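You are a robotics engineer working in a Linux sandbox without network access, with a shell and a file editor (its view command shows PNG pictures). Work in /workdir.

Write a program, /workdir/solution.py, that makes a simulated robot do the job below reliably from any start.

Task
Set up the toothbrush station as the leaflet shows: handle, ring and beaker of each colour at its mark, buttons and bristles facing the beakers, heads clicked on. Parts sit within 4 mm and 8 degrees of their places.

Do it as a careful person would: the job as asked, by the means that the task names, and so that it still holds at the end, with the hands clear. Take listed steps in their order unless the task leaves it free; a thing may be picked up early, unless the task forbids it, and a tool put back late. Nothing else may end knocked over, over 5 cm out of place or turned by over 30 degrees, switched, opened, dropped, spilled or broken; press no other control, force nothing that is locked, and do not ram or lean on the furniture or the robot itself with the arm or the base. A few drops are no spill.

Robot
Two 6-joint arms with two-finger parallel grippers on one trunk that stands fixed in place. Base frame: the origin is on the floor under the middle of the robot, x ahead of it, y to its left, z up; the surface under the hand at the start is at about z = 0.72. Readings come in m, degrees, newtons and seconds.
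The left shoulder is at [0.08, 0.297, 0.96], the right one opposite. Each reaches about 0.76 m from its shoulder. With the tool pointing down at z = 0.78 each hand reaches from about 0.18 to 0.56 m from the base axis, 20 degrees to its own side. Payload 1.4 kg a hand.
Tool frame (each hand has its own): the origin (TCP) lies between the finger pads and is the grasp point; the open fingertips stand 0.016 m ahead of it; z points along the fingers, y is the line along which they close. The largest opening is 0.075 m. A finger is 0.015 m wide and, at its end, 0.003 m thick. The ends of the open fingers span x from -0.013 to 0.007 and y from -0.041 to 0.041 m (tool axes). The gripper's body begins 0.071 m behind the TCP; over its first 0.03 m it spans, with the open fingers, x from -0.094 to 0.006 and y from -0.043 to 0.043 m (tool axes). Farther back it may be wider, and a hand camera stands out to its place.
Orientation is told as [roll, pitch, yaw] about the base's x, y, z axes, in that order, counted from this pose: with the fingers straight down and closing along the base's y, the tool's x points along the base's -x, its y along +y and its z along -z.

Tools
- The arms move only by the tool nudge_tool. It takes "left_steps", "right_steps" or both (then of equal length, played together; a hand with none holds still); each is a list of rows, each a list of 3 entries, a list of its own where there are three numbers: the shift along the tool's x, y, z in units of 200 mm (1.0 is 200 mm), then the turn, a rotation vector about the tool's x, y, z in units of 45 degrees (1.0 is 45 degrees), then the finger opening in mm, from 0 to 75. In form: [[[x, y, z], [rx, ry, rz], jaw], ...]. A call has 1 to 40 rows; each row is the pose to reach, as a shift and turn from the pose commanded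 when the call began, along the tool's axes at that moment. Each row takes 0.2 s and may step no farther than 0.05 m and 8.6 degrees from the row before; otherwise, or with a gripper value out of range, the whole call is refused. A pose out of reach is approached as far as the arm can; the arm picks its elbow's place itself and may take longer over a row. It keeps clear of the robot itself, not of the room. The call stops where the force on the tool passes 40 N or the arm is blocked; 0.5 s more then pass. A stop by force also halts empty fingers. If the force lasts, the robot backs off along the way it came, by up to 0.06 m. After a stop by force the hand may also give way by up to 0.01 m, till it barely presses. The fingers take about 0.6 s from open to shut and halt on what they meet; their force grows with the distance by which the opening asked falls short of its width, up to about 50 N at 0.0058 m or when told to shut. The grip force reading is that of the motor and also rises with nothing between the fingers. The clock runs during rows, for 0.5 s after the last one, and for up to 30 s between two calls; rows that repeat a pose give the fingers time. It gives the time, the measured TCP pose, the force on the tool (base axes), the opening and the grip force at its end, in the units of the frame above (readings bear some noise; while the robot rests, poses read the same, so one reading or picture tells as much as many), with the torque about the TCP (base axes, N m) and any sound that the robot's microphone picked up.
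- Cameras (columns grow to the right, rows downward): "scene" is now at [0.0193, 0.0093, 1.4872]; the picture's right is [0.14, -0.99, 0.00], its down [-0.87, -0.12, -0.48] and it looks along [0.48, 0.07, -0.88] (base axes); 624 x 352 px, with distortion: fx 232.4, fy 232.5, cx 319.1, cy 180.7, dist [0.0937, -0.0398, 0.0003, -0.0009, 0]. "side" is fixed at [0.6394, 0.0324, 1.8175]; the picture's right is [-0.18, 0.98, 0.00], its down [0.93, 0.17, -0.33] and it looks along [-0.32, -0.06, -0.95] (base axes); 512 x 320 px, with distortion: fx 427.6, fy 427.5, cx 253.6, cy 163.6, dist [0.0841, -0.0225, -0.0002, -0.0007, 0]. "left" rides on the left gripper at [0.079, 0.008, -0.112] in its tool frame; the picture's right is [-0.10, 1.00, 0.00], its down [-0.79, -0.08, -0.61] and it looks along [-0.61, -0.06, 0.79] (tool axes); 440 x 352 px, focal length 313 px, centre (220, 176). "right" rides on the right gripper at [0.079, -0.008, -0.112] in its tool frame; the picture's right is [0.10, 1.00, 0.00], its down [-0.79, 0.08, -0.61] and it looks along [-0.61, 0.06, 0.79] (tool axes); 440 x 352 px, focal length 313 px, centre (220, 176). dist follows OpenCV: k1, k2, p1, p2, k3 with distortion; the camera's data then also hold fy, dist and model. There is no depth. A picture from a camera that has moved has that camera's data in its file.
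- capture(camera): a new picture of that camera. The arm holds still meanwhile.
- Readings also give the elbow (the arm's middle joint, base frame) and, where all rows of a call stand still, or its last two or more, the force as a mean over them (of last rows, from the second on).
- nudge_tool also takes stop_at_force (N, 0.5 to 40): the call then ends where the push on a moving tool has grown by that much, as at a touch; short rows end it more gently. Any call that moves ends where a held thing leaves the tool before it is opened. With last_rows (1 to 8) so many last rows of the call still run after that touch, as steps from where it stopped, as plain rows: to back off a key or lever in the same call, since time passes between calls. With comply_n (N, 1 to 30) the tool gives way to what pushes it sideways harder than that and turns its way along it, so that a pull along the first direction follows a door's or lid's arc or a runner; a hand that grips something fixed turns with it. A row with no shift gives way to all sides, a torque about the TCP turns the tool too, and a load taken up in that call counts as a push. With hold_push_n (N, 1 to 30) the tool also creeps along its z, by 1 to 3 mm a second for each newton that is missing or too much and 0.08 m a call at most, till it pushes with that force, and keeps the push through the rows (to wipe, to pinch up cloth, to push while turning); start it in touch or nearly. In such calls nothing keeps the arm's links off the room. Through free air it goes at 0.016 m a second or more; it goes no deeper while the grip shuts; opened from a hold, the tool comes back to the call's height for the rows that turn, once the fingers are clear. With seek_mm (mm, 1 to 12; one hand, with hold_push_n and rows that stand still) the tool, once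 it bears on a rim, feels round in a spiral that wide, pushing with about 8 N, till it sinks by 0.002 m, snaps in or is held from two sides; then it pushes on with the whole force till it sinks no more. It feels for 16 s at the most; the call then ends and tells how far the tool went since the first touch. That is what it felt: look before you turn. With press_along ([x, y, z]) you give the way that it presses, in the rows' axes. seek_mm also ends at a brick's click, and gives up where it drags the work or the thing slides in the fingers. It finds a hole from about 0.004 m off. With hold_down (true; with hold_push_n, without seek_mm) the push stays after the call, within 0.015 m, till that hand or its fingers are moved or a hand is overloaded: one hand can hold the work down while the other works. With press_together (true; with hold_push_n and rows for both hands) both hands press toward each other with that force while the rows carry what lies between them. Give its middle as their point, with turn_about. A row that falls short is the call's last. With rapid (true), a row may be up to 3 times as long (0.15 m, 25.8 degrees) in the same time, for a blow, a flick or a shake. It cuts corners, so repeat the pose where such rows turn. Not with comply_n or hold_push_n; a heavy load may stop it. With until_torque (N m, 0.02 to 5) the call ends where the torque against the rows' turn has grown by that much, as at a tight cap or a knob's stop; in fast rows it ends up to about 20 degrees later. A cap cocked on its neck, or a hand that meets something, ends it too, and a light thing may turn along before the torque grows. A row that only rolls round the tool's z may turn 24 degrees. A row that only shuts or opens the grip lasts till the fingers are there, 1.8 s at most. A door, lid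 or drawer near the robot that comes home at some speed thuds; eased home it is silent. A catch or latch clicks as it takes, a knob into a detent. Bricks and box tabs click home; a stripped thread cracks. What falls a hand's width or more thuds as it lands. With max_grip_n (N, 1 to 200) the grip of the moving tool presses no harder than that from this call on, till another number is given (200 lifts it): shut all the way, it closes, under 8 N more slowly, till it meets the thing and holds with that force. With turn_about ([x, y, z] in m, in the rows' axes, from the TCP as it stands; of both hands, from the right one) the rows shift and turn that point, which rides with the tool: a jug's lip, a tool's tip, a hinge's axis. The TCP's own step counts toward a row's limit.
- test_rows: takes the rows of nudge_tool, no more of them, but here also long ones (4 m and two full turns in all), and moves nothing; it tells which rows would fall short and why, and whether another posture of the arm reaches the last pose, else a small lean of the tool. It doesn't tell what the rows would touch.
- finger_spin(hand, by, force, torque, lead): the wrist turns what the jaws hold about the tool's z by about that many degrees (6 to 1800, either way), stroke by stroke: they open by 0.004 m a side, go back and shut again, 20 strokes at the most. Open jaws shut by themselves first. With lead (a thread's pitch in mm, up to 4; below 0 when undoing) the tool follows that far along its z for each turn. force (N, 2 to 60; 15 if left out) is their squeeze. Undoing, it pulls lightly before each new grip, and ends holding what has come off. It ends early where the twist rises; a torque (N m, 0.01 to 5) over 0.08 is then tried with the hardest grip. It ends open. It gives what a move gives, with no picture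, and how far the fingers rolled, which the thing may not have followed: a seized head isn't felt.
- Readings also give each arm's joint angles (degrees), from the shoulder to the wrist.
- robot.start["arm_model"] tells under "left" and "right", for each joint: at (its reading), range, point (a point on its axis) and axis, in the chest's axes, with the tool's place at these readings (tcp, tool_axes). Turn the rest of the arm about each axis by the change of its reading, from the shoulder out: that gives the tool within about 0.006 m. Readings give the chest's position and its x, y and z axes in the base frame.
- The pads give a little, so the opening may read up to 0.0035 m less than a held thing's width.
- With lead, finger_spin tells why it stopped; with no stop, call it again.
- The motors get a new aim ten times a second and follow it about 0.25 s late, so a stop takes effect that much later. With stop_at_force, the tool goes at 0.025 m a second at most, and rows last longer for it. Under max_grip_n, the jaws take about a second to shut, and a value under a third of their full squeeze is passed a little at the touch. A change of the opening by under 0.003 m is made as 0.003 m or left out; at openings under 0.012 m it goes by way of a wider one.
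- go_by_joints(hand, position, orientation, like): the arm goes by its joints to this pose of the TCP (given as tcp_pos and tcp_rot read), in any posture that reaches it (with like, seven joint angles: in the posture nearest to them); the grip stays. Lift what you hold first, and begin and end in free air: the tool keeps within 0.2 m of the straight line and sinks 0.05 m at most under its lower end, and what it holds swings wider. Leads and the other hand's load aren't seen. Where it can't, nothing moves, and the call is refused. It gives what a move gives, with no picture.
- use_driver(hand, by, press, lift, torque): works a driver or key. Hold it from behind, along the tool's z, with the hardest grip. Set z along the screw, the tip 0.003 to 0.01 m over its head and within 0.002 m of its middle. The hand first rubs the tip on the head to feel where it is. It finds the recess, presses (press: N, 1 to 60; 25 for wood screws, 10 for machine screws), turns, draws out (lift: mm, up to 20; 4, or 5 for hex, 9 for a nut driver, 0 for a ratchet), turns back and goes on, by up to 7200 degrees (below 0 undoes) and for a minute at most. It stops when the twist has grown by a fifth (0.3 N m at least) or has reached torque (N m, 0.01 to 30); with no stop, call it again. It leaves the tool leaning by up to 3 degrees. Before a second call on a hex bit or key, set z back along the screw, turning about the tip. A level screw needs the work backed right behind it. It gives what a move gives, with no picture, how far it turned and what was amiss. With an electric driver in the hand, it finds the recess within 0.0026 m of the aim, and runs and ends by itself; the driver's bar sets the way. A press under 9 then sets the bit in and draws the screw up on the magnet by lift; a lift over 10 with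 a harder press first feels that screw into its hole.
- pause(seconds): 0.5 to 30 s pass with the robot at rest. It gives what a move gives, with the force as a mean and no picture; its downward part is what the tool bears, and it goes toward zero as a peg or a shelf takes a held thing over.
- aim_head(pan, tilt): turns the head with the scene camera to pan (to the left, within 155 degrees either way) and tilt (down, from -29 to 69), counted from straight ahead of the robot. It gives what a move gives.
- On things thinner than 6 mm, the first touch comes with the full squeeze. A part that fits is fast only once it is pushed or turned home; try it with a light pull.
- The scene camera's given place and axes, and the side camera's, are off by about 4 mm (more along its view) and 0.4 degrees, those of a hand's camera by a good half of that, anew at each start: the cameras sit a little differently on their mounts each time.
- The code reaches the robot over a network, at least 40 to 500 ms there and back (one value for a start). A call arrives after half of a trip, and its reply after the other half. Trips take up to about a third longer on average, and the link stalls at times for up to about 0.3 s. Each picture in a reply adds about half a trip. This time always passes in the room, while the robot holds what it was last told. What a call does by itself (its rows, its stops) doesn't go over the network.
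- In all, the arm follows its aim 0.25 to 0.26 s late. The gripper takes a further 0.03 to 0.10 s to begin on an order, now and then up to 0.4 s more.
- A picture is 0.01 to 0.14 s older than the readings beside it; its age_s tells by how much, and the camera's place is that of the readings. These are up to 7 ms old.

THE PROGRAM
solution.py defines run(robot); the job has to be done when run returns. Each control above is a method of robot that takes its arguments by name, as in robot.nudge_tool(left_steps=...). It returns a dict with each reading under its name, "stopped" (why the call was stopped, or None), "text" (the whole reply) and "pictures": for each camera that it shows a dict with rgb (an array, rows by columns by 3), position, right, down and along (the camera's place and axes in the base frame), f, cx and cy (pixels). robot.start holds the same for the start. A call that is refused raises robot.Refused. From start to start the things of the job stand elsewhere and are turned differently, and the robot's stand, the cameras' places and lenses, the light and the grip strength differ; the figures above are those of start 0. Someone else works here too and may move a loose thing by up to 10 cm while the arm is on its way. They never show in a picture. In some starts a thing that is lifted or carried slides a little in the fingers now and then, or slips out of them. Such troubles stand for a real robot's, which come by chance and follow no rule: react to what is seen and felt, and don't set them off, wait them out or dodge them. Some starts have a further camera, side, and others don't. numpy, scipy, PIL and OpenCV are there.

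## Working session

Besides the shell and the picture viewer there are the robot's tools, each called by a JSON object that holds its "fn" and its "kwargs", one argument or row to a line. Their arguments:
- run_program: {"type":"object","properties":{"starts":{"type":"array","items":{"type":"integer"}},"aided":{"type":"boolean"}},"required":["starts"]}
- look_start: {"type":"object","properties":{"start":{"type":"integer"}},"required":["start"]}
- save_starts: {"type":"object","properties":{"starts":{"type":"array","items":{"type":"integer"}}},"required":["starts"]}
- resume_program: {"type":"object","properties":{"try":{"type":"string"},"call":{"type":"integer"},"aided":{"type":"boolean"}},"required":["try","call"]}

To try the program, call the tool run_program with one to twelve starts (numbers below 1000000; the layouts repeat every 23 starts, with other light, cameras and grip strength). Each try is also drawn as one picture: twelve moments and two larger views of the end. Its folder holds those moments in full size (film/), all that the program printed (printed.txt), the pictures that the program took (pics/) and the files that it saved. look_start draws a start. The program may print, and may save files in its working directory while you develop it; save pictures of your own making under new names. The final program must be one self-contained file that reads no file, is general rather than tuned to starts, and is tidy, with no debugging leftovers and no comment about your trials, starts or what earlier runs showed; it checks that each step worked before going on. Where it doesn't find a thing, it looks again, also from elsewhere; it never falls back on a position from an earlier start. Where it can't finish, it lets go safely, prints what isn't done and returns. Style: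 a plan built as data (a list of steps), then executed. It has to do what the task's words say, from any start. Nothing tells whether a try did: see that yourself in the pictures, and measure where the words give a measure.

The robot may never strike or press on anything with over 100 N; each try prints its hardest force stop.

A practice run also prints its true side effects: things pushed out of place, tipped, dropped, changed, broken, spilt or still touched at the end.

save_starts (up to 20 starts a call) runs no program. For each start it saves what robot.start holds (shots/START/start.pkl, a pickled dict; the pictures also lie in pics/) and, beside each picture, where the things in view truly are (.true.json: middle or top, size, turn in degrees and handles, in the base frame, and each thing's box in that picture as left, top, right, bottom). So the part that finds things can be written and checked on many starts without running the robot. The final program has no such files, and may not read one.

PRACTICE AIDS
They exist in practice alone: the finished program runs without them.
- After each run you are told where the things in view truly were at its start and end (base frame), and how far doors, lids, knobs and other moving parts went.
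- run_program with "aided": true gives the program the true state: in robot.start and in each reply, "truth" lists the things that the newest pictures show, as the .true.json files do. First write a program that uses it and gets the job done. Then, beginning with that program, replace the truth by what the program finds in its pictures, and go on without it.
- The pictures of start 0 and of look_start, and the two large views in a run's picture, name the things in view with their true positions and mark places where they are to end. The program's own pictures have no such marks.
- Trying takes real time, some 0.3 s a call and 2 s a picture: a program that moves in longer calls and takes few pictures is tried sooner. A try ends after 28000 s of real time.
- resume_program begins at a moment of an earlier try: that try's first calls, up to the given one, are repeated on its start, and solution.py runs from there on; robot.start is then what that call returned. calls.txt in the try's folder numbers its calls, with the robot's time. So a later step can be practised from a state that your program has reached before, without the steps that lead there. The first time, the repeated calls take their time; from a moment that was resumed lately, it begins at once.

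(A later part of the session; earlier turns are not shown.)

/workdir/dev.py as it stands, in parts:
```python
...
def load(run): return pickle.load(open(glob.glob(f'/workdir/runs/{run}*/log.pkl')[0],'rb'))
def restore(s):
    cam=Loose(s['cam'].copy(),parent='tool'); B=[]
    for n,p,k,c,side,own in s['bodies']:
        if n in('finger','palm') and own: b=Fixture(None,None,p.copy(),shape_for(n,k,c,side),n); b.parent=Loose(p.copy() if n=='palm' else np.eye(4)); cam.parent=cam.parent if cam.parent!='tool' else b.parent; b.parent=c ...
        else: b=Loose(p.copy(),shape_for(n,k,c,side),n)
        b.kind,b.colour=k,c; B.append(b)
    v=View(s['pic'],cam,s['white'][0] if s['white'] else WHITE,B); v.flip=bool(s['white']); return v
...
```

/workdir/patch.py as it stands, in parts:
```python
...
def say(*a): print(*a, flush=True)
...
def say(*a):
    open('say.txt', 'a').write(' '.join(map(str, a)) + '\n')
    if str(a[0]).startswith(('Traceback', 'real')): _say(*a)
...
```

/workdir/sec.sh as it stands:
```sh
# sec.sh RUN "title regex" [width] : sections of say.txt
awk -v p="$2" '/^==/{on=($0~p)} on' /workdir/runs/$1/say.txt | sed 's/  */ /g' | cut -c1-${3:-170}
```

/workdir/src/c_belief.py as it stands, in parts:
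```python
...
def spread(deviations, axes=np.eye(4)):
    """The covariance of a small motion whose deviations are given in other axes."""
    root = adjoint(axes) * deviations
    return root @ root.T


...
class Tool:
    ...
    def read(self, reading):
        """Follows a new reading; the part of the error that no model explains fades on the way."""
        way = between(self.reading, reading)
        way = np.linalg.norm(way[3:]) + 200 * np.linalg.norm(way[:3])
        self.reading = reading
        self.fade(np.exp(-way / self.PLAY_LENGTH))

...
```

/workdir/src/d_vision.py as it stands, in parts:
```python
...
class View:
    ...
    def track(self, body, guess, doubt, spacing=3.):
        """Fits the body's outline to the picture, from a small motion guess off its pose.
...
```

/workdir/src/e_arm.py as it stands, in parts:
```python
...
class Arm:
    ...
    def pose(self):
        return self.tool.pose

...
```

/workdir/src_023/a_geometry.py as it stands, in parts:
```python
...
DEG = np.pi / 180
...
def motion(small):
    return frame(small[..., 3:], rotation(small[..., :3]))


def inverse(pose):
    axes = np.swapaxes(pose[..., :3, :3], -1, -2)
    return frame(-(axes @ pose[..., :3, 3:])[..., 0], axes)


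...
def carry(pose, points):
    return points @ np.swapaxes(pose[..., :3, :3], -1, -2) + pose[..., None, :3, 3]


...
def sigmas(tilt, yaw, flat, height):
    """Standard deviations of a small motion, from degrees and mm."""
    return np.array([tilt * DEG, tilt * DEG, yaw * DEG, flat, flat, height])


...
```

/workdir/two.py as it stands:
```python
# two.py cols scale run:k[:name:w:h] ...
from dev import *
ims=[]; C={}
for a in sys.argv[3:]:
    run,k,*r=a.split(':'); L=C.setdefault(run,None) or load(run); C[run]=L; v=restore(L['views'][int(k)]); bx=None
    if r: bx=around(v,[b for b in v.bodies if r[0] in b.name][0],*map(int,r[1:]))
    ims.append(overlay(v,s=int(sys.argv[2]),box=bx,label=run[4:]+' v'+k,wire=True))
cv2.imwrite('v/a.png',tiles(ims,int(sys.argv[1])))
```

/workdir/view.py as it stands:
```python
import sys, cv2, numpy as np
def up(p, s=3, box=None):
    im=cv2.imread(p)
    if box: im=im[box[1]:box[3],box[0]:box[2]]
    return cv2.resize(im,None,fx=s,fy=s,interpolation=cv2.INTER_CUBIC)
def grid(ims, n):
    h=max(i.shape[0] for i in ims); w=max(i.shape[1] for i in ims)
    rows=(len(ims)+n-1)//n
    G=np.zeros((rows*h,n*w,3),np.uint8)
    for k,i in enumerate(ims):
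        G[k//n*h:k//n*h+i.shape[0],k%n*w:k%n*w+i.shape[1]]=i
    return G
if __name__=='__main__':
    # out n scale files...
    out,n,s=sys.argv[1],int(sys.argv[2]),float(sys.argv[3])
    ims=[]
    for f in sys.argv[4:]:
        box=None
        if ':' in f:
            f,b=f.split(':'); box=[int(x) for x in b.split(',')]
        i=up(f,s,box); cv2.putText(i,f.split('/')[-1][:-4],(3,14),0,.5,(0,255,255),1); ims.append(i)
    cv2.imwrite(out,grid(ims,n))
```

```bash
cd /workdir; sh sec.sh 027_start18 "green ring" 170| grep -v "vantage"; grep -B4 -A3 STOPPED runs/027_start18/say.txt | cut -c1-250; for s in "0 blue" "8 blue" "8 pink" "13 green"; do set -- $s; sh sec.sh 027_start$1 "$2 ring [01]" 150 | grep -v "vantage\|handle\|peck\|above\|push\|left"; done
```

```text
== set in the green ring 0 605s
 draw out 78.00202477404423 32.0 [14. 0. 0.]
 #294 v94 L: left tray n160 0.97 x2 d0.7; green ring n34 1.00 x1 d0.9
 felt 1.5 lag 5.6
 #300 v95 L: green ring n40 1.00 x1 d0.6
 #307 v96 L: green ring n34 0.94 x5 d13.0
! set in the green ring there is no clear grasp of the green ring #307
== set in the green ring 1 649s
 draw out 80.71227661300725 32.0 [14. 0. 0.]
 #309 v97 L: left tray n160 0.97 x0 d0.5; green ring n34 1.00 x2 d0.9
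 felt 0.5 lag 4.5
 #315 v98 L: green ring n41 1.00 x1 d0.9
 #322 v99 L: green ring n34 1.00 x4 d12.7
! set in the green ring there is no clear grasp of the green ring #322
== set in the green ring 2 686s
 draw out 88.1961698437554 14.0 [14. 0. 0.]
 #324 v100 L: left tray n156 0.98 x0 d0.3; green ring n35 0.97 x1 d1.3
 felt 1.6 lag 5.6
 #330 v101 L: green ring n41 0.98 x1 d0.5
 #337 v102 L: green ring n34 1.00 x5 d13.6
! set in the green ring there is no clear grasp of the green ring #337
== set in the green ring 3 723s
 draw out 78.73998472742396 32.0 [14. 0. 0.]
 #339 v103 L: left tray n159 0.98 x1 d0.6; green ring n34 1.00 x0 d0.5
 felt 0.8 lag 4.8
 #345 v104 L: green ring n41 0.98 x1 d0.8
 #352 v105 L: green ring n34 0.97 x3 d10.0
 grasp 3 20 174.48322038550214 230.0
 #354 v106 L: left tray n164 0.98 x1 d0.6; green ring n34 0.85 x1 d2.0
 felt 1.6 lag 5.5
 #360 v107 L: green ring n41 0.90 x1 d0.7
 miss [-2.4 -1.9 -5. ] width 30.4 18.2
! set in the green ring the fingers missed the green ring #365
== set in the green ring 4 784s
 #367 v108 L: 
 found green ring [261.3 325.6 724. ] -92 err [ 2.3 0.6 -1. ]
 grasp 3 20 191.85692586604085 220.0
 #369 v109 L: left tray n166 0.98 x1 d0.5; green ring n35 0.89 x2 d1.8
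 felt 1.3 lag 5.4
 #375 v110 L: green ring n41 0.80 x0 d0.2
 miss [-2. -1.7 -5. ] width 30.4 18.2
! set in the green ring the fingers missed the green ring #380
== set in the green ring 5 811s
 #382 v111 L: 
 found green ring [262.1 323.5 724. ] -91 err [ 3.1 -2.5 -1. ]
 grasp 3 20 180.60908099584438 229.99999999999997
 #384 v112 L: left tray n131 0.99 x1 d0.5; green ring n35 0.91 x1 d1.1
 felt 0.9 lag 4.8
 #390 v113 L: green ring n41 0.95 x0 d0.5
 miss [-2.1 -0.7 -4.7] width 29.8 18.2
! set in the green ring the fingers missed the green ring #396
   felt 0.7 lag 4.7
 #203 v70 L: blue ring n41 0.93 x0 d0.2
 #210 v71 L: blue ring n34 0.94 x1 d4.4
   grasp 3 20 366.67754809074415 -280.0
   #211 STOPPED stopped in row 4 (left hand): the arm was blocked (arm near the robot's body); the commanded pose is now the measured one
 #213 v72 L: left tray n152 0.97 x2 d1.1; blue ring n35 0.83 x1 d0.8
   felt 0.1 lag 4.1
 #219 v73 L: blue ring n41 0.90 x1 d0.7
== set in the blue ring 0 325s
 grasp 3 36 407.2909926946224 -320.0
 felt -1.8 lag 2.1
 felt -5.7 lag 3.3
 #157 v52 L: base n184 0.74 x7 d2.8; blue ring n42 0.86 x16 d2.3
 miss [-3.5 0.7 -2.4] width 30.6 18.2
! set in the blue ring the fingers missed the blue ring #162
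== set in the blue ring 1 355s
 #165 v53 L: base n194 0.81 x1 d1.0
 found blue ring [337.2 315.6 723.8] -88 err [ 6.2 0.6 -1.2]
 grasp 3 20 127.52362843464448 -30.0
 felt 2.3 lag 6.4
 #173 v55 L: blue ring n42 1.00 x1 d0.5
 miss [-0.6 -0.5 -1.2] width 17.3 18.2
 lifted lag 1.2
 #180 v56 L: blue ring n32 1.00 x1 d0.8
== set in the blue ring 0 426s
 grasp 3 20 420.40617246263827 -330.0
 felt 2.4 lag 6.3
 #177 v54 L: blue ring n42 1.00 x4 d1.5
 miss [-2. 0.8 -3.7] width 29.6 18.2
! set in the blue ring the fingers missed the blue ring #183
== set in the blue ring 1 461s
 #186 v55 L: 
 found blue ring [487.3 461. 724.1] -89 err [ 1.3 -6. -0.9]
 grasp 3 20 418.8252838116088 -330.0
 felt 2.6 lag 6.7
 #194 v57 L: blue ring n41 1.00 x1 d0.5
 miss [-1. 1.3 -2. ] width 17.2 18.2
 lifted lag 4.5
 #202 v58 L: blue ring n31 1.00 x3 d1.7
 touch [ 0. -0. 0.1]
== set in the pink ring 0 627s
 grasp 3 20 92.54506323209817 0.0
 felt 1.1 lag 5.1
 #261 v71 L: base n216 0.62 x2/n181 0.53 x2 d6.2; pink ring n41 1.00 x0 d0.2
 miss [-2.2 -0.4 -2.4] width 30.0 18.2
! set in the pink ring the fingers missed the pink ring #266
== set in the pink ring 1 662s
 #268 v72 L: base n383 0.87 x0 d0.4
 found pink ring [439.4 316.8 723.8] -89 err [-0.6 -5.2 -1.2]
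 grasp 3 20 389.19356166834365 -300.0
 felt 0.3 lag 4.3
 #276 v74 L: base n124 0.66 x1/n112 0.57 x9 d23.0; pink ring n40 1.00 x0 d0.1
 miss [-1.2 1.2 -1.3] width 16.8 18.2
 lifted lag 2.8
 #282 v75 L: base n212 0.81 x1 d0.1; pink ring n32 1.00 x2 d1.5
== set in the green ring 0 654s
 grasp 3 28 404.1320630408612 30.0
 felt 1.5 lag 5.5
 #273 v72 L: base n136 0.73 x1 d1.0; green ring n42 1.00 x1 d0.7
 miss [-1.2 2.2 -2.1] width 29.9 18.2
! set in the green ring the fingers missed the green ring #280
== set in the green ring 1 692s
 #283 v73 L: 
 found green ring [432. 422.5 723.6] -88 err [ 4. 1.5 -1.4]
 grasp 3 28 417.6779247094588 20.0
 felt 2.3 lag 6.3
 #291 v75 L: green ring n42 1.00 x0 d0.2
 miss [-0.8 0.8 -2.2] width 16.7 18.2
 lifted lag 2.7
 #297 v76 L: green ring n33 1.00 x1 d1.1
```

```bash
cd /workdir; cat > rings.py <<'EOF'
import sys,glob,re
for f in sorted(glob.glob(f'/workdir/runs/{sys.argv[1]}*/say.txt')):
    out=[]
    for sec in open(f).read().split('== ')[1:]:
        m=re.match(r'set in the (\w+) ring (\d)',sec)
        if not m or '   miss' not in sec: continue
        N=lambda k:[[float(x) for x in re.findall(r'-?\d+\.?\d*',l)] for l in sec.split('\n') if l.startswith('   '+k)]
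        ms=N('miss')[-1]; out.append(f"{m[1][0]}{m[2]} t{N('grasp')[-1][1]:.0f} f{N('felt')[-1][0]:g} {ms[0]:g},{ms[1]:g},{ms[2]:g} w{ms[3]:.0f}")
    print(f.split('/')[-2][9:],' | '.join(out))
EOF
python3 rings.py 027; cat calls.py; python3 calls.py 027_start8 170 183 L
```

```text
0 b0 t36 f-5.7 -3.5,0.7,-2.4 w31 | b1 t20 f2.3 -0.6,-0.5,-1.2 w17 | p0 t20 f2.7 -0,-0.3,-0.1 w18 | g0 t20 f0.5 -1.2,0.3,-0.7 w17 | y0 t36 f2.2 -0,0.5,-0.8 w17
11 b0 t20 f0.6 -0.5,0.8,-0.2 w17 | p0 t20 f0.6 -0.3,-0,-0.1 w18 | g0 t-6 f1.2 -0.7,0.6,-0.3 w18 | y0 t28 f0.8 -0.8,1.5,-0.4 w17
13 b0 t20 f2.5 -1.1,1.1,-1.4 w17 | p0 t20 f1 -2.6,-0.7,-0.2 w18 | g0 t28 f1.5 -1.2,2.2,-2.1 w30 | g1 t28 f2.3 -0.8,0.8,-2.2 w17 | y0 t36 f0.4 -0.4,-0.3,-0.6 w18
16 b0 t12 f3 -1.3,0.2,-1.5 w18 | p1 t28 f1.2 -1.5,0.7,-1.3 w18 | g0 t36 f0.7 -0.8,0.6,-0.3 w17 | y0 t44 f1 -0.1,0.3,-0.8 w17
18 b0 t20 f0.1 -0,-1.5,-0.4 w17 | p0 t20 f1.1 -1.8,0.2,-1.1 w17 | g3 t20 f1.6 -2.4,-1.9,-5 w30 | g4 t20 f1.3 -2,-1.7,-5 w30 | g5 t20 f0.9 -2.1,-0.7,-4.7 w30 | y1 t36 f1.2 -0.4,0,-0.3 w18
20 b0 t20 f2.4 -1.6,0.4,0.2 w17 | p0 t20 f1.4 0.3,0.3,-1.7 w18 | g0 t28 f1.7 -1.3,-0.1,-0.4 w17 | y0 t36 f1.4 -0.9,0.7,0.7 w17
21 b0 t20 f0.9 -0.8,-0.2,0.1 w18 | p0 t20 f1 -0.3,0.2,-0.8 w18 | g0 t36 f1.1 0.4,0,-0.8 w17 | y0 t36 f0.7 -0.5,0.1,0.1 w17
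30 b0 t28 f3.1 -2,-0.1,-1.2 w18 | p0 t20 f2.3 -1.7,-0,-0.7 w18 | g0 t28 f2.2 -0.1,0.3,-0.6 w17 | y0 t36 f0.5 -0.3,0,-0.3 w18
4 b0 t20 f0.4 -1.5,-0.9,-1 w17 | p0 t20 f2.5 -1.5,-0.7,-1.1 w18 | g0 t28 f0.8 -0.5,1,-0.5 w18 | y0 t36 f1.6 0,-0,-1 w18
5 b0 t36 f-0.1 -2.3,0.1,-1.3 w18 | p0 t20 f0.4 -0.6,1.6,-0.8 w17 | g0 t28 f1.2 -0.7,0.5,-0.8 w18 | y0 t36 f0.1 -0.7,-0.1,-0.8 w18
8 b0 t20 f2.4 -2,0.8,-3.7 w30 | b1 t20 f2.6 -1,1.3,-2 w17 | p0 t20 f1.1 -2.2,-0.4,-2.4 w30 | p1 t20 f0.3 -1.2,1.2,-1.3 w17 | g0 t20 f1.8 -1.9,-0.1,-2 w17 | y0 t28 f0.6 -1.3,0.4,-0.4 w18
9 b0 t20 f2.2 -1.7,0.4,-1.5 w18 | p0 t20 f2.3 -1,-0.1,-0.6 w18 | g0 t20 f2.2 -1.5,-0.6,-1.5 w18 | y0 t28 f1.8 -1.2,-0.1,-1.2 w17
import sys,pickle,glob,re
from dev import *
L=load(sys.argv[1]); a,b=int(sys.argv[2]),int(sys.argv[3]); full=len(sys.argv)>4 and sys.argv[4]=='f'
sides=[('left','right')['LR'.index(c)] for c in (sys.argv[4] if len(sys.argv)>4 and not full else 'LR')]
C=L['calls']
for i,(n,k,o,r,cmd) in enumerate(C):
    if a<=n<=b:
        if full: print(n,k,o,r['text'])
        else:
            s=f'{n} {o or ""}'
            for x in sides:
                p=np.array(r[x+'_tcp_pos'])*1e3; c=C[min(i+1,len(C)-1)][4][x=='right'][:3,3]
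                s+=f" {x[0]} {p} cmd-{np.round(c-p,1)} {r[x+'_tcp_rot']} w{r[x+'_width']*1e3:.1f} F{r[x+'_contact_force']}"
            print(s,r['stopped'] or '',[l[:90] for l in r['text'].split('\n') if 'out of reach' in l] or '')
170  l [474.1 469.8 784.7] cmd-[-2.9  2.8 -1.8] [-0.5, -19.0, -30.1] w30.4 F[-1.7, -0.3, 0.7]  
172  l [490.1 465.2 760.9] cmd-[-5.1 -0.4 -1.2] [-0.2, -19.3, -30.0] w14.8 F[-2.3, -0.3, -0.8]  
173  l [488.  463.9 751. ] cmd-[-0.5 -0.7 -0. ] [-0.6, -19.0, -29.9] w14.8 F[0.8, 0.1, -0.4]  
174  l [492.  465.3 747.8] cmd-[-4.2 -2.2 -6.4] [0.0, -19.5, -30.1] w14.8 F[-2.0, -0.7, 1.1]  
175  l [488.2 463.4 751.4] cmd-[-0.6 -0.2  0.8] [-0.5, -19.1, -29.8] w14.8 F[-0.9, -1.1, 0.8]  
176  l [488.4 463.5 752.7] cmd-[-0.8 -0.3 -0.5] [-0.6, -19.1, -29.8] w29.6 F[-1.2, -0.1, -0.3]  
178  l [488.4 463.5 752.7] cmd-[-0.8 -0.3 -0.5] [-0.6, -19.1, -29.8] w29.6 F[-0.6, -1.0, -0.1]  
179  l [484.9 466.3 750. ] cmd-[-0.5 -0.8 -0. ] [0.0, -18.3, -30.2] w29.6 F[1.5, 0.6, -1.0]  
180  l [483.8 466.6 750.6] cmd-[-0.  -0.8 -0.2] [-0.1, -18.3, -29.8] w29.6 F[0.7, 0.8, -0.3]  
181  l [485.2 467.2 744.8] cmd-[-1.2 -1.3 -4.3] [0.5, -18.6, -30.2] w29.6 F[-1.5, -0.6, 0.3]  
182  l [485.2 467.2 744.8] cmd-[-1.2 -1.3 -4.3] [0.5, -18.6, -30.2] w29.6 F[-1.3, -0.7, 1.0]  
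183  l [471.  473.8 785.1] cmd-[-0.  -0.5  1.5] [0.3, -18.3, -30.0] w29.6 F[0.9, 0.1, -0.8]  
```

```bash
cd /workdir; cat > t40.py <<'EOF'
from dev import *
import re,glob
R=[]
for f in sorted(glob.glob('/workdir/runs/027*')):
    run=f.split('/')[-1]; L=pickle.load(open(f+'/log.pkl','rb')); txt=open(f+'/say.txt').read(); out=[]
    for sec in txt.split('== ')[1:]:
        m=re.match(rf'set in the (\w+) ring \d',sec)
        if not m or 'lifted' not in sec or 'peck' not in sec: continue
        N=lambda k:[[float(x) for x in re.findall(r'-?\d+\.?\d*',l)] for l in sec.split('\n') if l.startswith('   '+k)]
        t=N('grasp')[-1][1]*DEG; ms=N('miss')[-1]; up=-ms[2]*np.cos(t)-ms[0]*np.sin(t)
        pre=sec[:[x.start() for x in re.finditer('   peck',sec)][1]]; k=int(re.findall(r' v(\d+) R',pre)[-1])
        v=restore(L['views'][k]); b=[b for b in v.bodies if b.name==m[1]+' ring'][0]
        ft=v.track(b,np.zeros(6),spread(sigmas(.5,.5,1,1.2)),1.5); P=b.pose@motion(ft.small*(ft.share>.6))
        F=[x for x in v.bodies if x.name=='finger'][:2]; tip=min(carry(inverse(P)@x.pose,x.shape.corners)[:,2].min() for x in F)
        R.append((up,tip-(3-3.2*np.sin(t)),N('felt')[-1][0],N('push')[-1][3])); out.append(f'{m[1][0]} up{up:.1f} tip{R[-1][1]:.1f}')
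    print(run[9:],' | '.join(out))
R=np.array(R); print(R.mean(0),R.std(0)); print(np.corrcoef(R.T))
EOF
python3 t40.py; rm -f v/a.png; python3 two.py 4 4 "027_start8:54:blue ring:70:60" "027_start8:57:blue ring:70:60" "027_start8:71:pink ring:70:60" "027_start13:72:green ring:70:60" "027_start18:94:green ring:70:60" "027_start18:95:green ring:70:60" "027_start18:107:green ring:70:60" "027_start0:52:blue ring:70:60"
```

```text
0 b up1.3 tip0.5 | p up0.1 tip-2.1 | g up1.1 tip0.9 | y up0.6 tip0.0
11 b up0.4 tip-1.6 | p up0.2 tip-1.5 | g up0.2 tip-2.2 | y up0.7 tip-2.6
13 b up1.7 tip0.9 | p up1.1 tip-0.2 | g up2.3 tip1.1 | y up0.7 tip0.3
16 b up1.7 tip1.5 | p up1.9 tip1.5 | g up0.7 tip0.7 | y up0.6 tip0.3
18 b up0.4 tip0.3 | p up1.6 tip1.3 | y up0.5 tip-1.2
20 b up0.4 tip-1.2 | p up1.5 tip0.8 | g up1.0 tip0.5 | y up-0.0 tip-0.3
21 b up0.2 tip-0.7 | p up0.9 tip0.8 | g up0.4 tip-0.7 | y up0.2 tip-1.1
30 b up2.0 tip1.3 | p up1.2 tip0.3 | g up0.6 tip0.5 | y up0.4 tip-0.1
4 b up1.5 tip-0.9 | p up1.5 tip-0.2 | g up0.7 tip-0.7 | y up0.8 tip-2.1
5 b up2.4 tip2.3 | p up1.0 tip1.0 | g up1.0 tip0.1 | y up1.1 tip0.5
8 b up2.2 tip1.0 | p up1.6 tip0.9 | g up2.5 tip1.0 | y up1.0 tip2.0
9 b up2.0 tip-1.1 | p up0.9 tip-0.8 | g up1.9 tip0.5 | y up1.6 tip1.3
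[ 1.07  0.06  1.38 -0.75] [0.68 1.15 0.86 0.98]
[[ 1.    0.63  0.31  0.31]
 [ 0.63  1.    0.02  0.02]
 [ 0.31  0.02  1.   -0.2 ]
 [ 0.31  0.02 -0.2   1.  ]]
```

View /workdir/v/a.png

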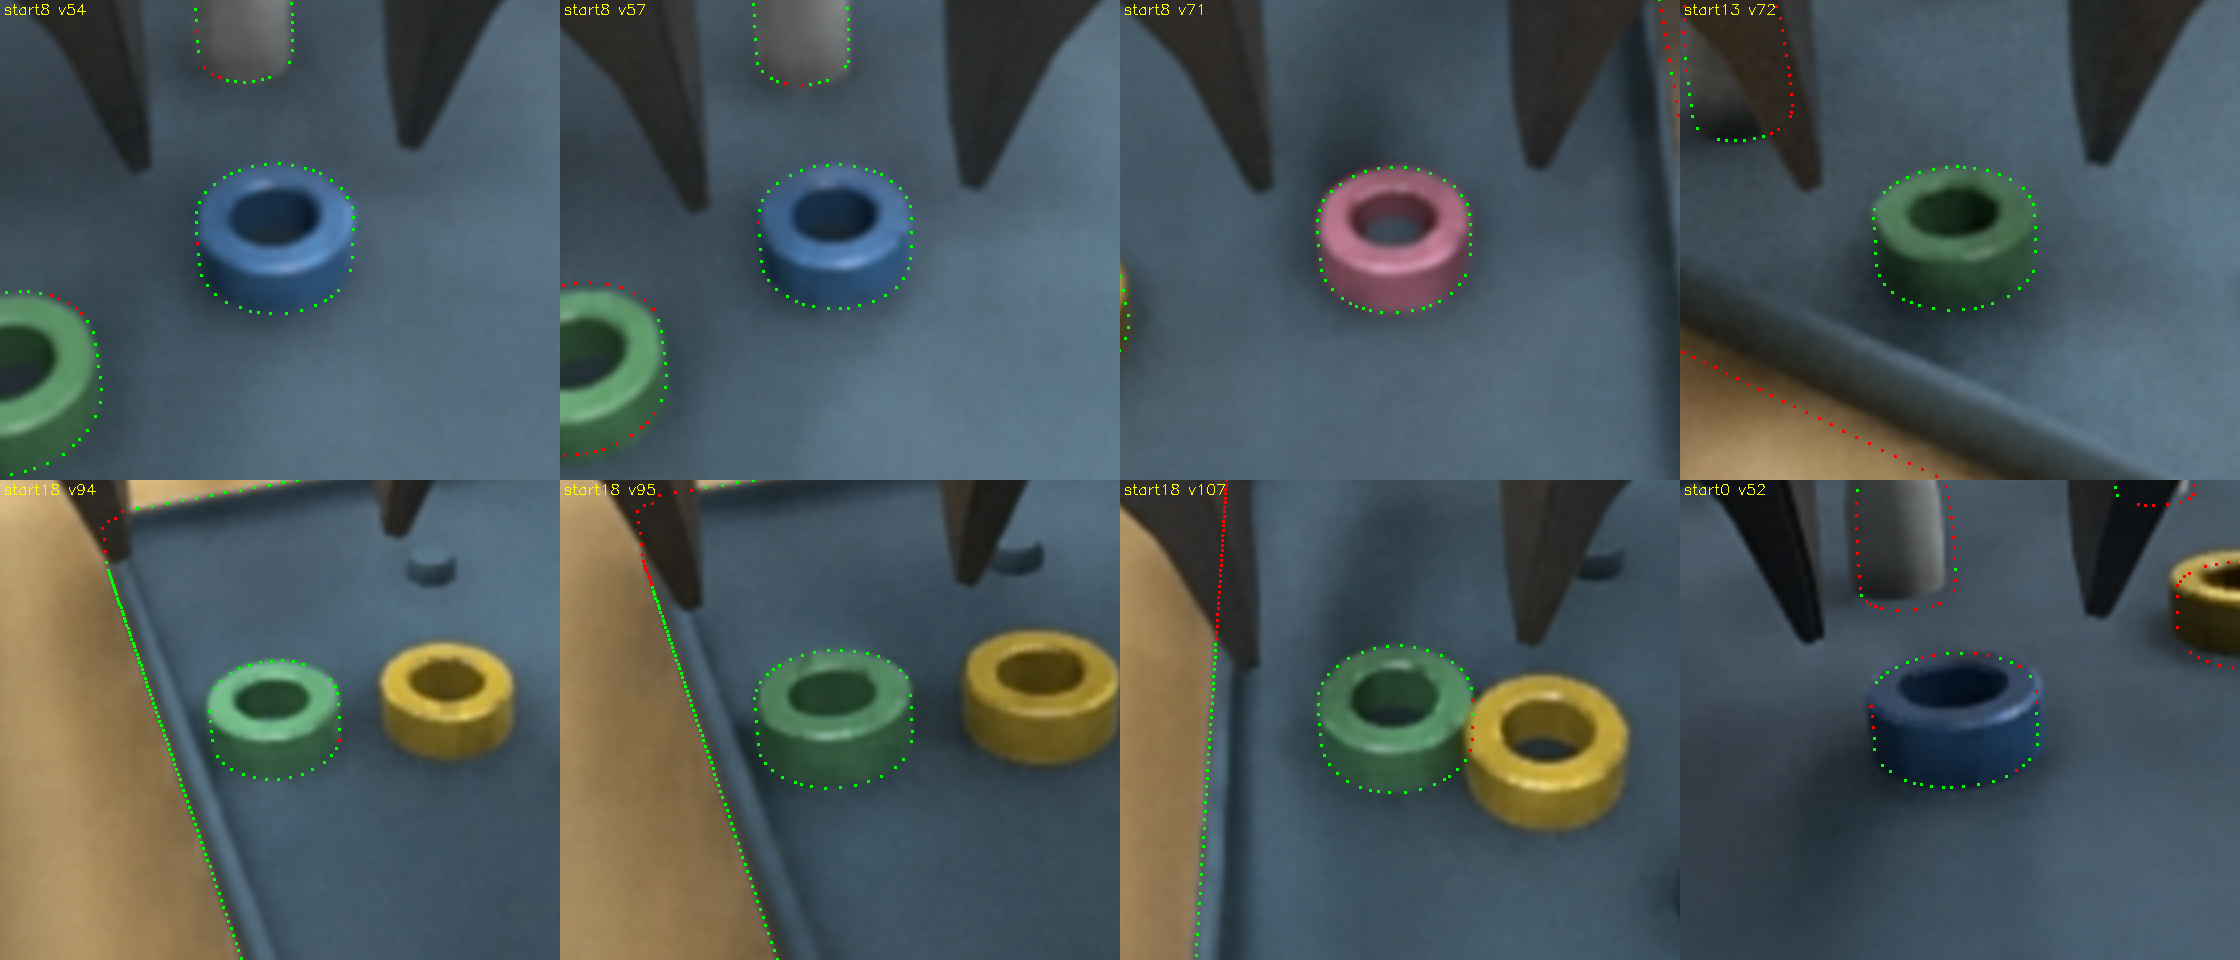

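```bash
cd /workdir; python3 calls.py 027_start18 299 306 L | cut -c1-120;python3 calls.py 027_start18 203 209 L | cut -c1-120; sh sec.sh 027_start20 "yellow beaker 0" 300| grep -v "vantage" | sed 's/[a-z]* handle[^;]*;//g' | head -14 | cut -c1-150;  rm -f v/a.png; python3 two.py 3 2 "027_start20:202" "027_start20:204" "027_start20:205" "027_start20:209" "027_start20:213" "027_start20:239"
```

```text
299  l [249.9 319.1 760.2] cmd-[ 0.3 -0.1 -0.4] [-0.1, -31.9, 77.9] w29.8 F[0.2, 0.5, 0.5]  
301  l [249.7 319.1 760.2] cmd-[ 0.5 -0.1 -0.4] [-0.2, -31.9, 78.3] w0.0 F[1.2, -1.4, -0.3]  
302  l [249.1 318.4 756.9] cmd-[ 0.9 -0.2 -0.2] [-0.1, -31.8, 78.2] w0.0 F[0.5, 0.5, 1.1]  
303  l [249.  318.2 747. ] cmd-[ 0.8  0.1 -0.3] [-0.2, -31.8, 78.1] w0.0 F[0.0, 1.0, -2.1]  
304  l [250.4 319.6 744.5] cmd-[13.7 -1.6 -0.9] [3.0, -31.6, 75.8] w0.0 F[-2.0, -1.5, 5.4]  
305  l [245.4 297.1 794.1] cmd-[ 2.5 -1.9  0.8] [3.2, -31.7, 75.8] w0.0 F[-0.4, 0.9, -0.4]  
306  l [246.4 295.8 795.1] cmd-[ 1.5 -0.6 -0.2] [2.8, -31.5, 76.1] w74.5 F[-0.3, -0.1, 0.4]  
204  l [223.6 265.9 756.7] cmd-[ 1.3 -0.6 -0.8] [-0.1, -22.8, -89.6] w0.4 F[0.9, 0.2, -1.1]  
205  l [224.5 266.5 753.3] cmd-[ 0.9 -0.3 -0.4] [-0.3, -22.7, -89.8] w0.4 F[-0.5, -0.8, -0.1]  
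206  l [224.5 266.6 743.2] cmd-[ 0.4 -0.3 -0.6] [-0.4, -22.7, -89.7] w0.4 F[0.9, -1.0, -0.2]  
207  l [217.  275.1 741.1] cmd-[-1.3  1.4 -1.3] [0.1, -23.3, -89.9] w0.4 F[-0.3, 0.1, 1.3]  
208  l [216.  292.8 794.1] cmd-[ 2.5 -0.   0.9] [-0.3, -23.5, -89.7] w0.4 F[0.9, -1.4, -2.3]  
209  l [223.2 293.8 795.7] cmd-[-4.7 -1.  -0.7] [1.4, -23.4, -90.6] w74.5 F[2.0, -0.6, -1.0]  
== set in the yellow beaker 0 2101s
 grasp 58 40 119.2905496629493 10.0
 #759 v198 R: yellow beaker n134 0.91 x4 d1.9
 #762 v199 R: yellow beaker n188 0.92 x4 d0.8
 miss [0.5 0.2 0.7] width 51.5 52.3
 lifted lag 4.1
 #766 v200 R: yellow beaker n174 0.74 x1 d0.5
 #768 v201 L: base n224 0.74 x1 d1.1;    yellow beaker n19 1.00 x0 d0.8
 #770 v202 R: base MISS n160 0.30 x0/n139 0.78 x3 d14.6;  yellow beaker n163 0.74 x3 d0.4
 #771 v203 L: base n222 0.77 x0 d0.2;    yellow beaker n65 0.83 x0 d0.2
 #774 v204 R: base n230 0.43 x0/n155 0.79 x2 d12.3;    yellow beaker n177 0.60 x2/n179 0.42 x4 d4.8
 #776 v205 L: base n185 0.43 x2/n152 0.76 x2 d11.3;    yellow beaker MISS n46 0.57 x0/n40 0.55 x3 d8.9
 above [-0.1 -0. 8.7] rot [ 0. -0. 10.7]
 peck [0. 0.] -> [-3.4 5.1 5.4] [0.8 0.5 2.6]
```

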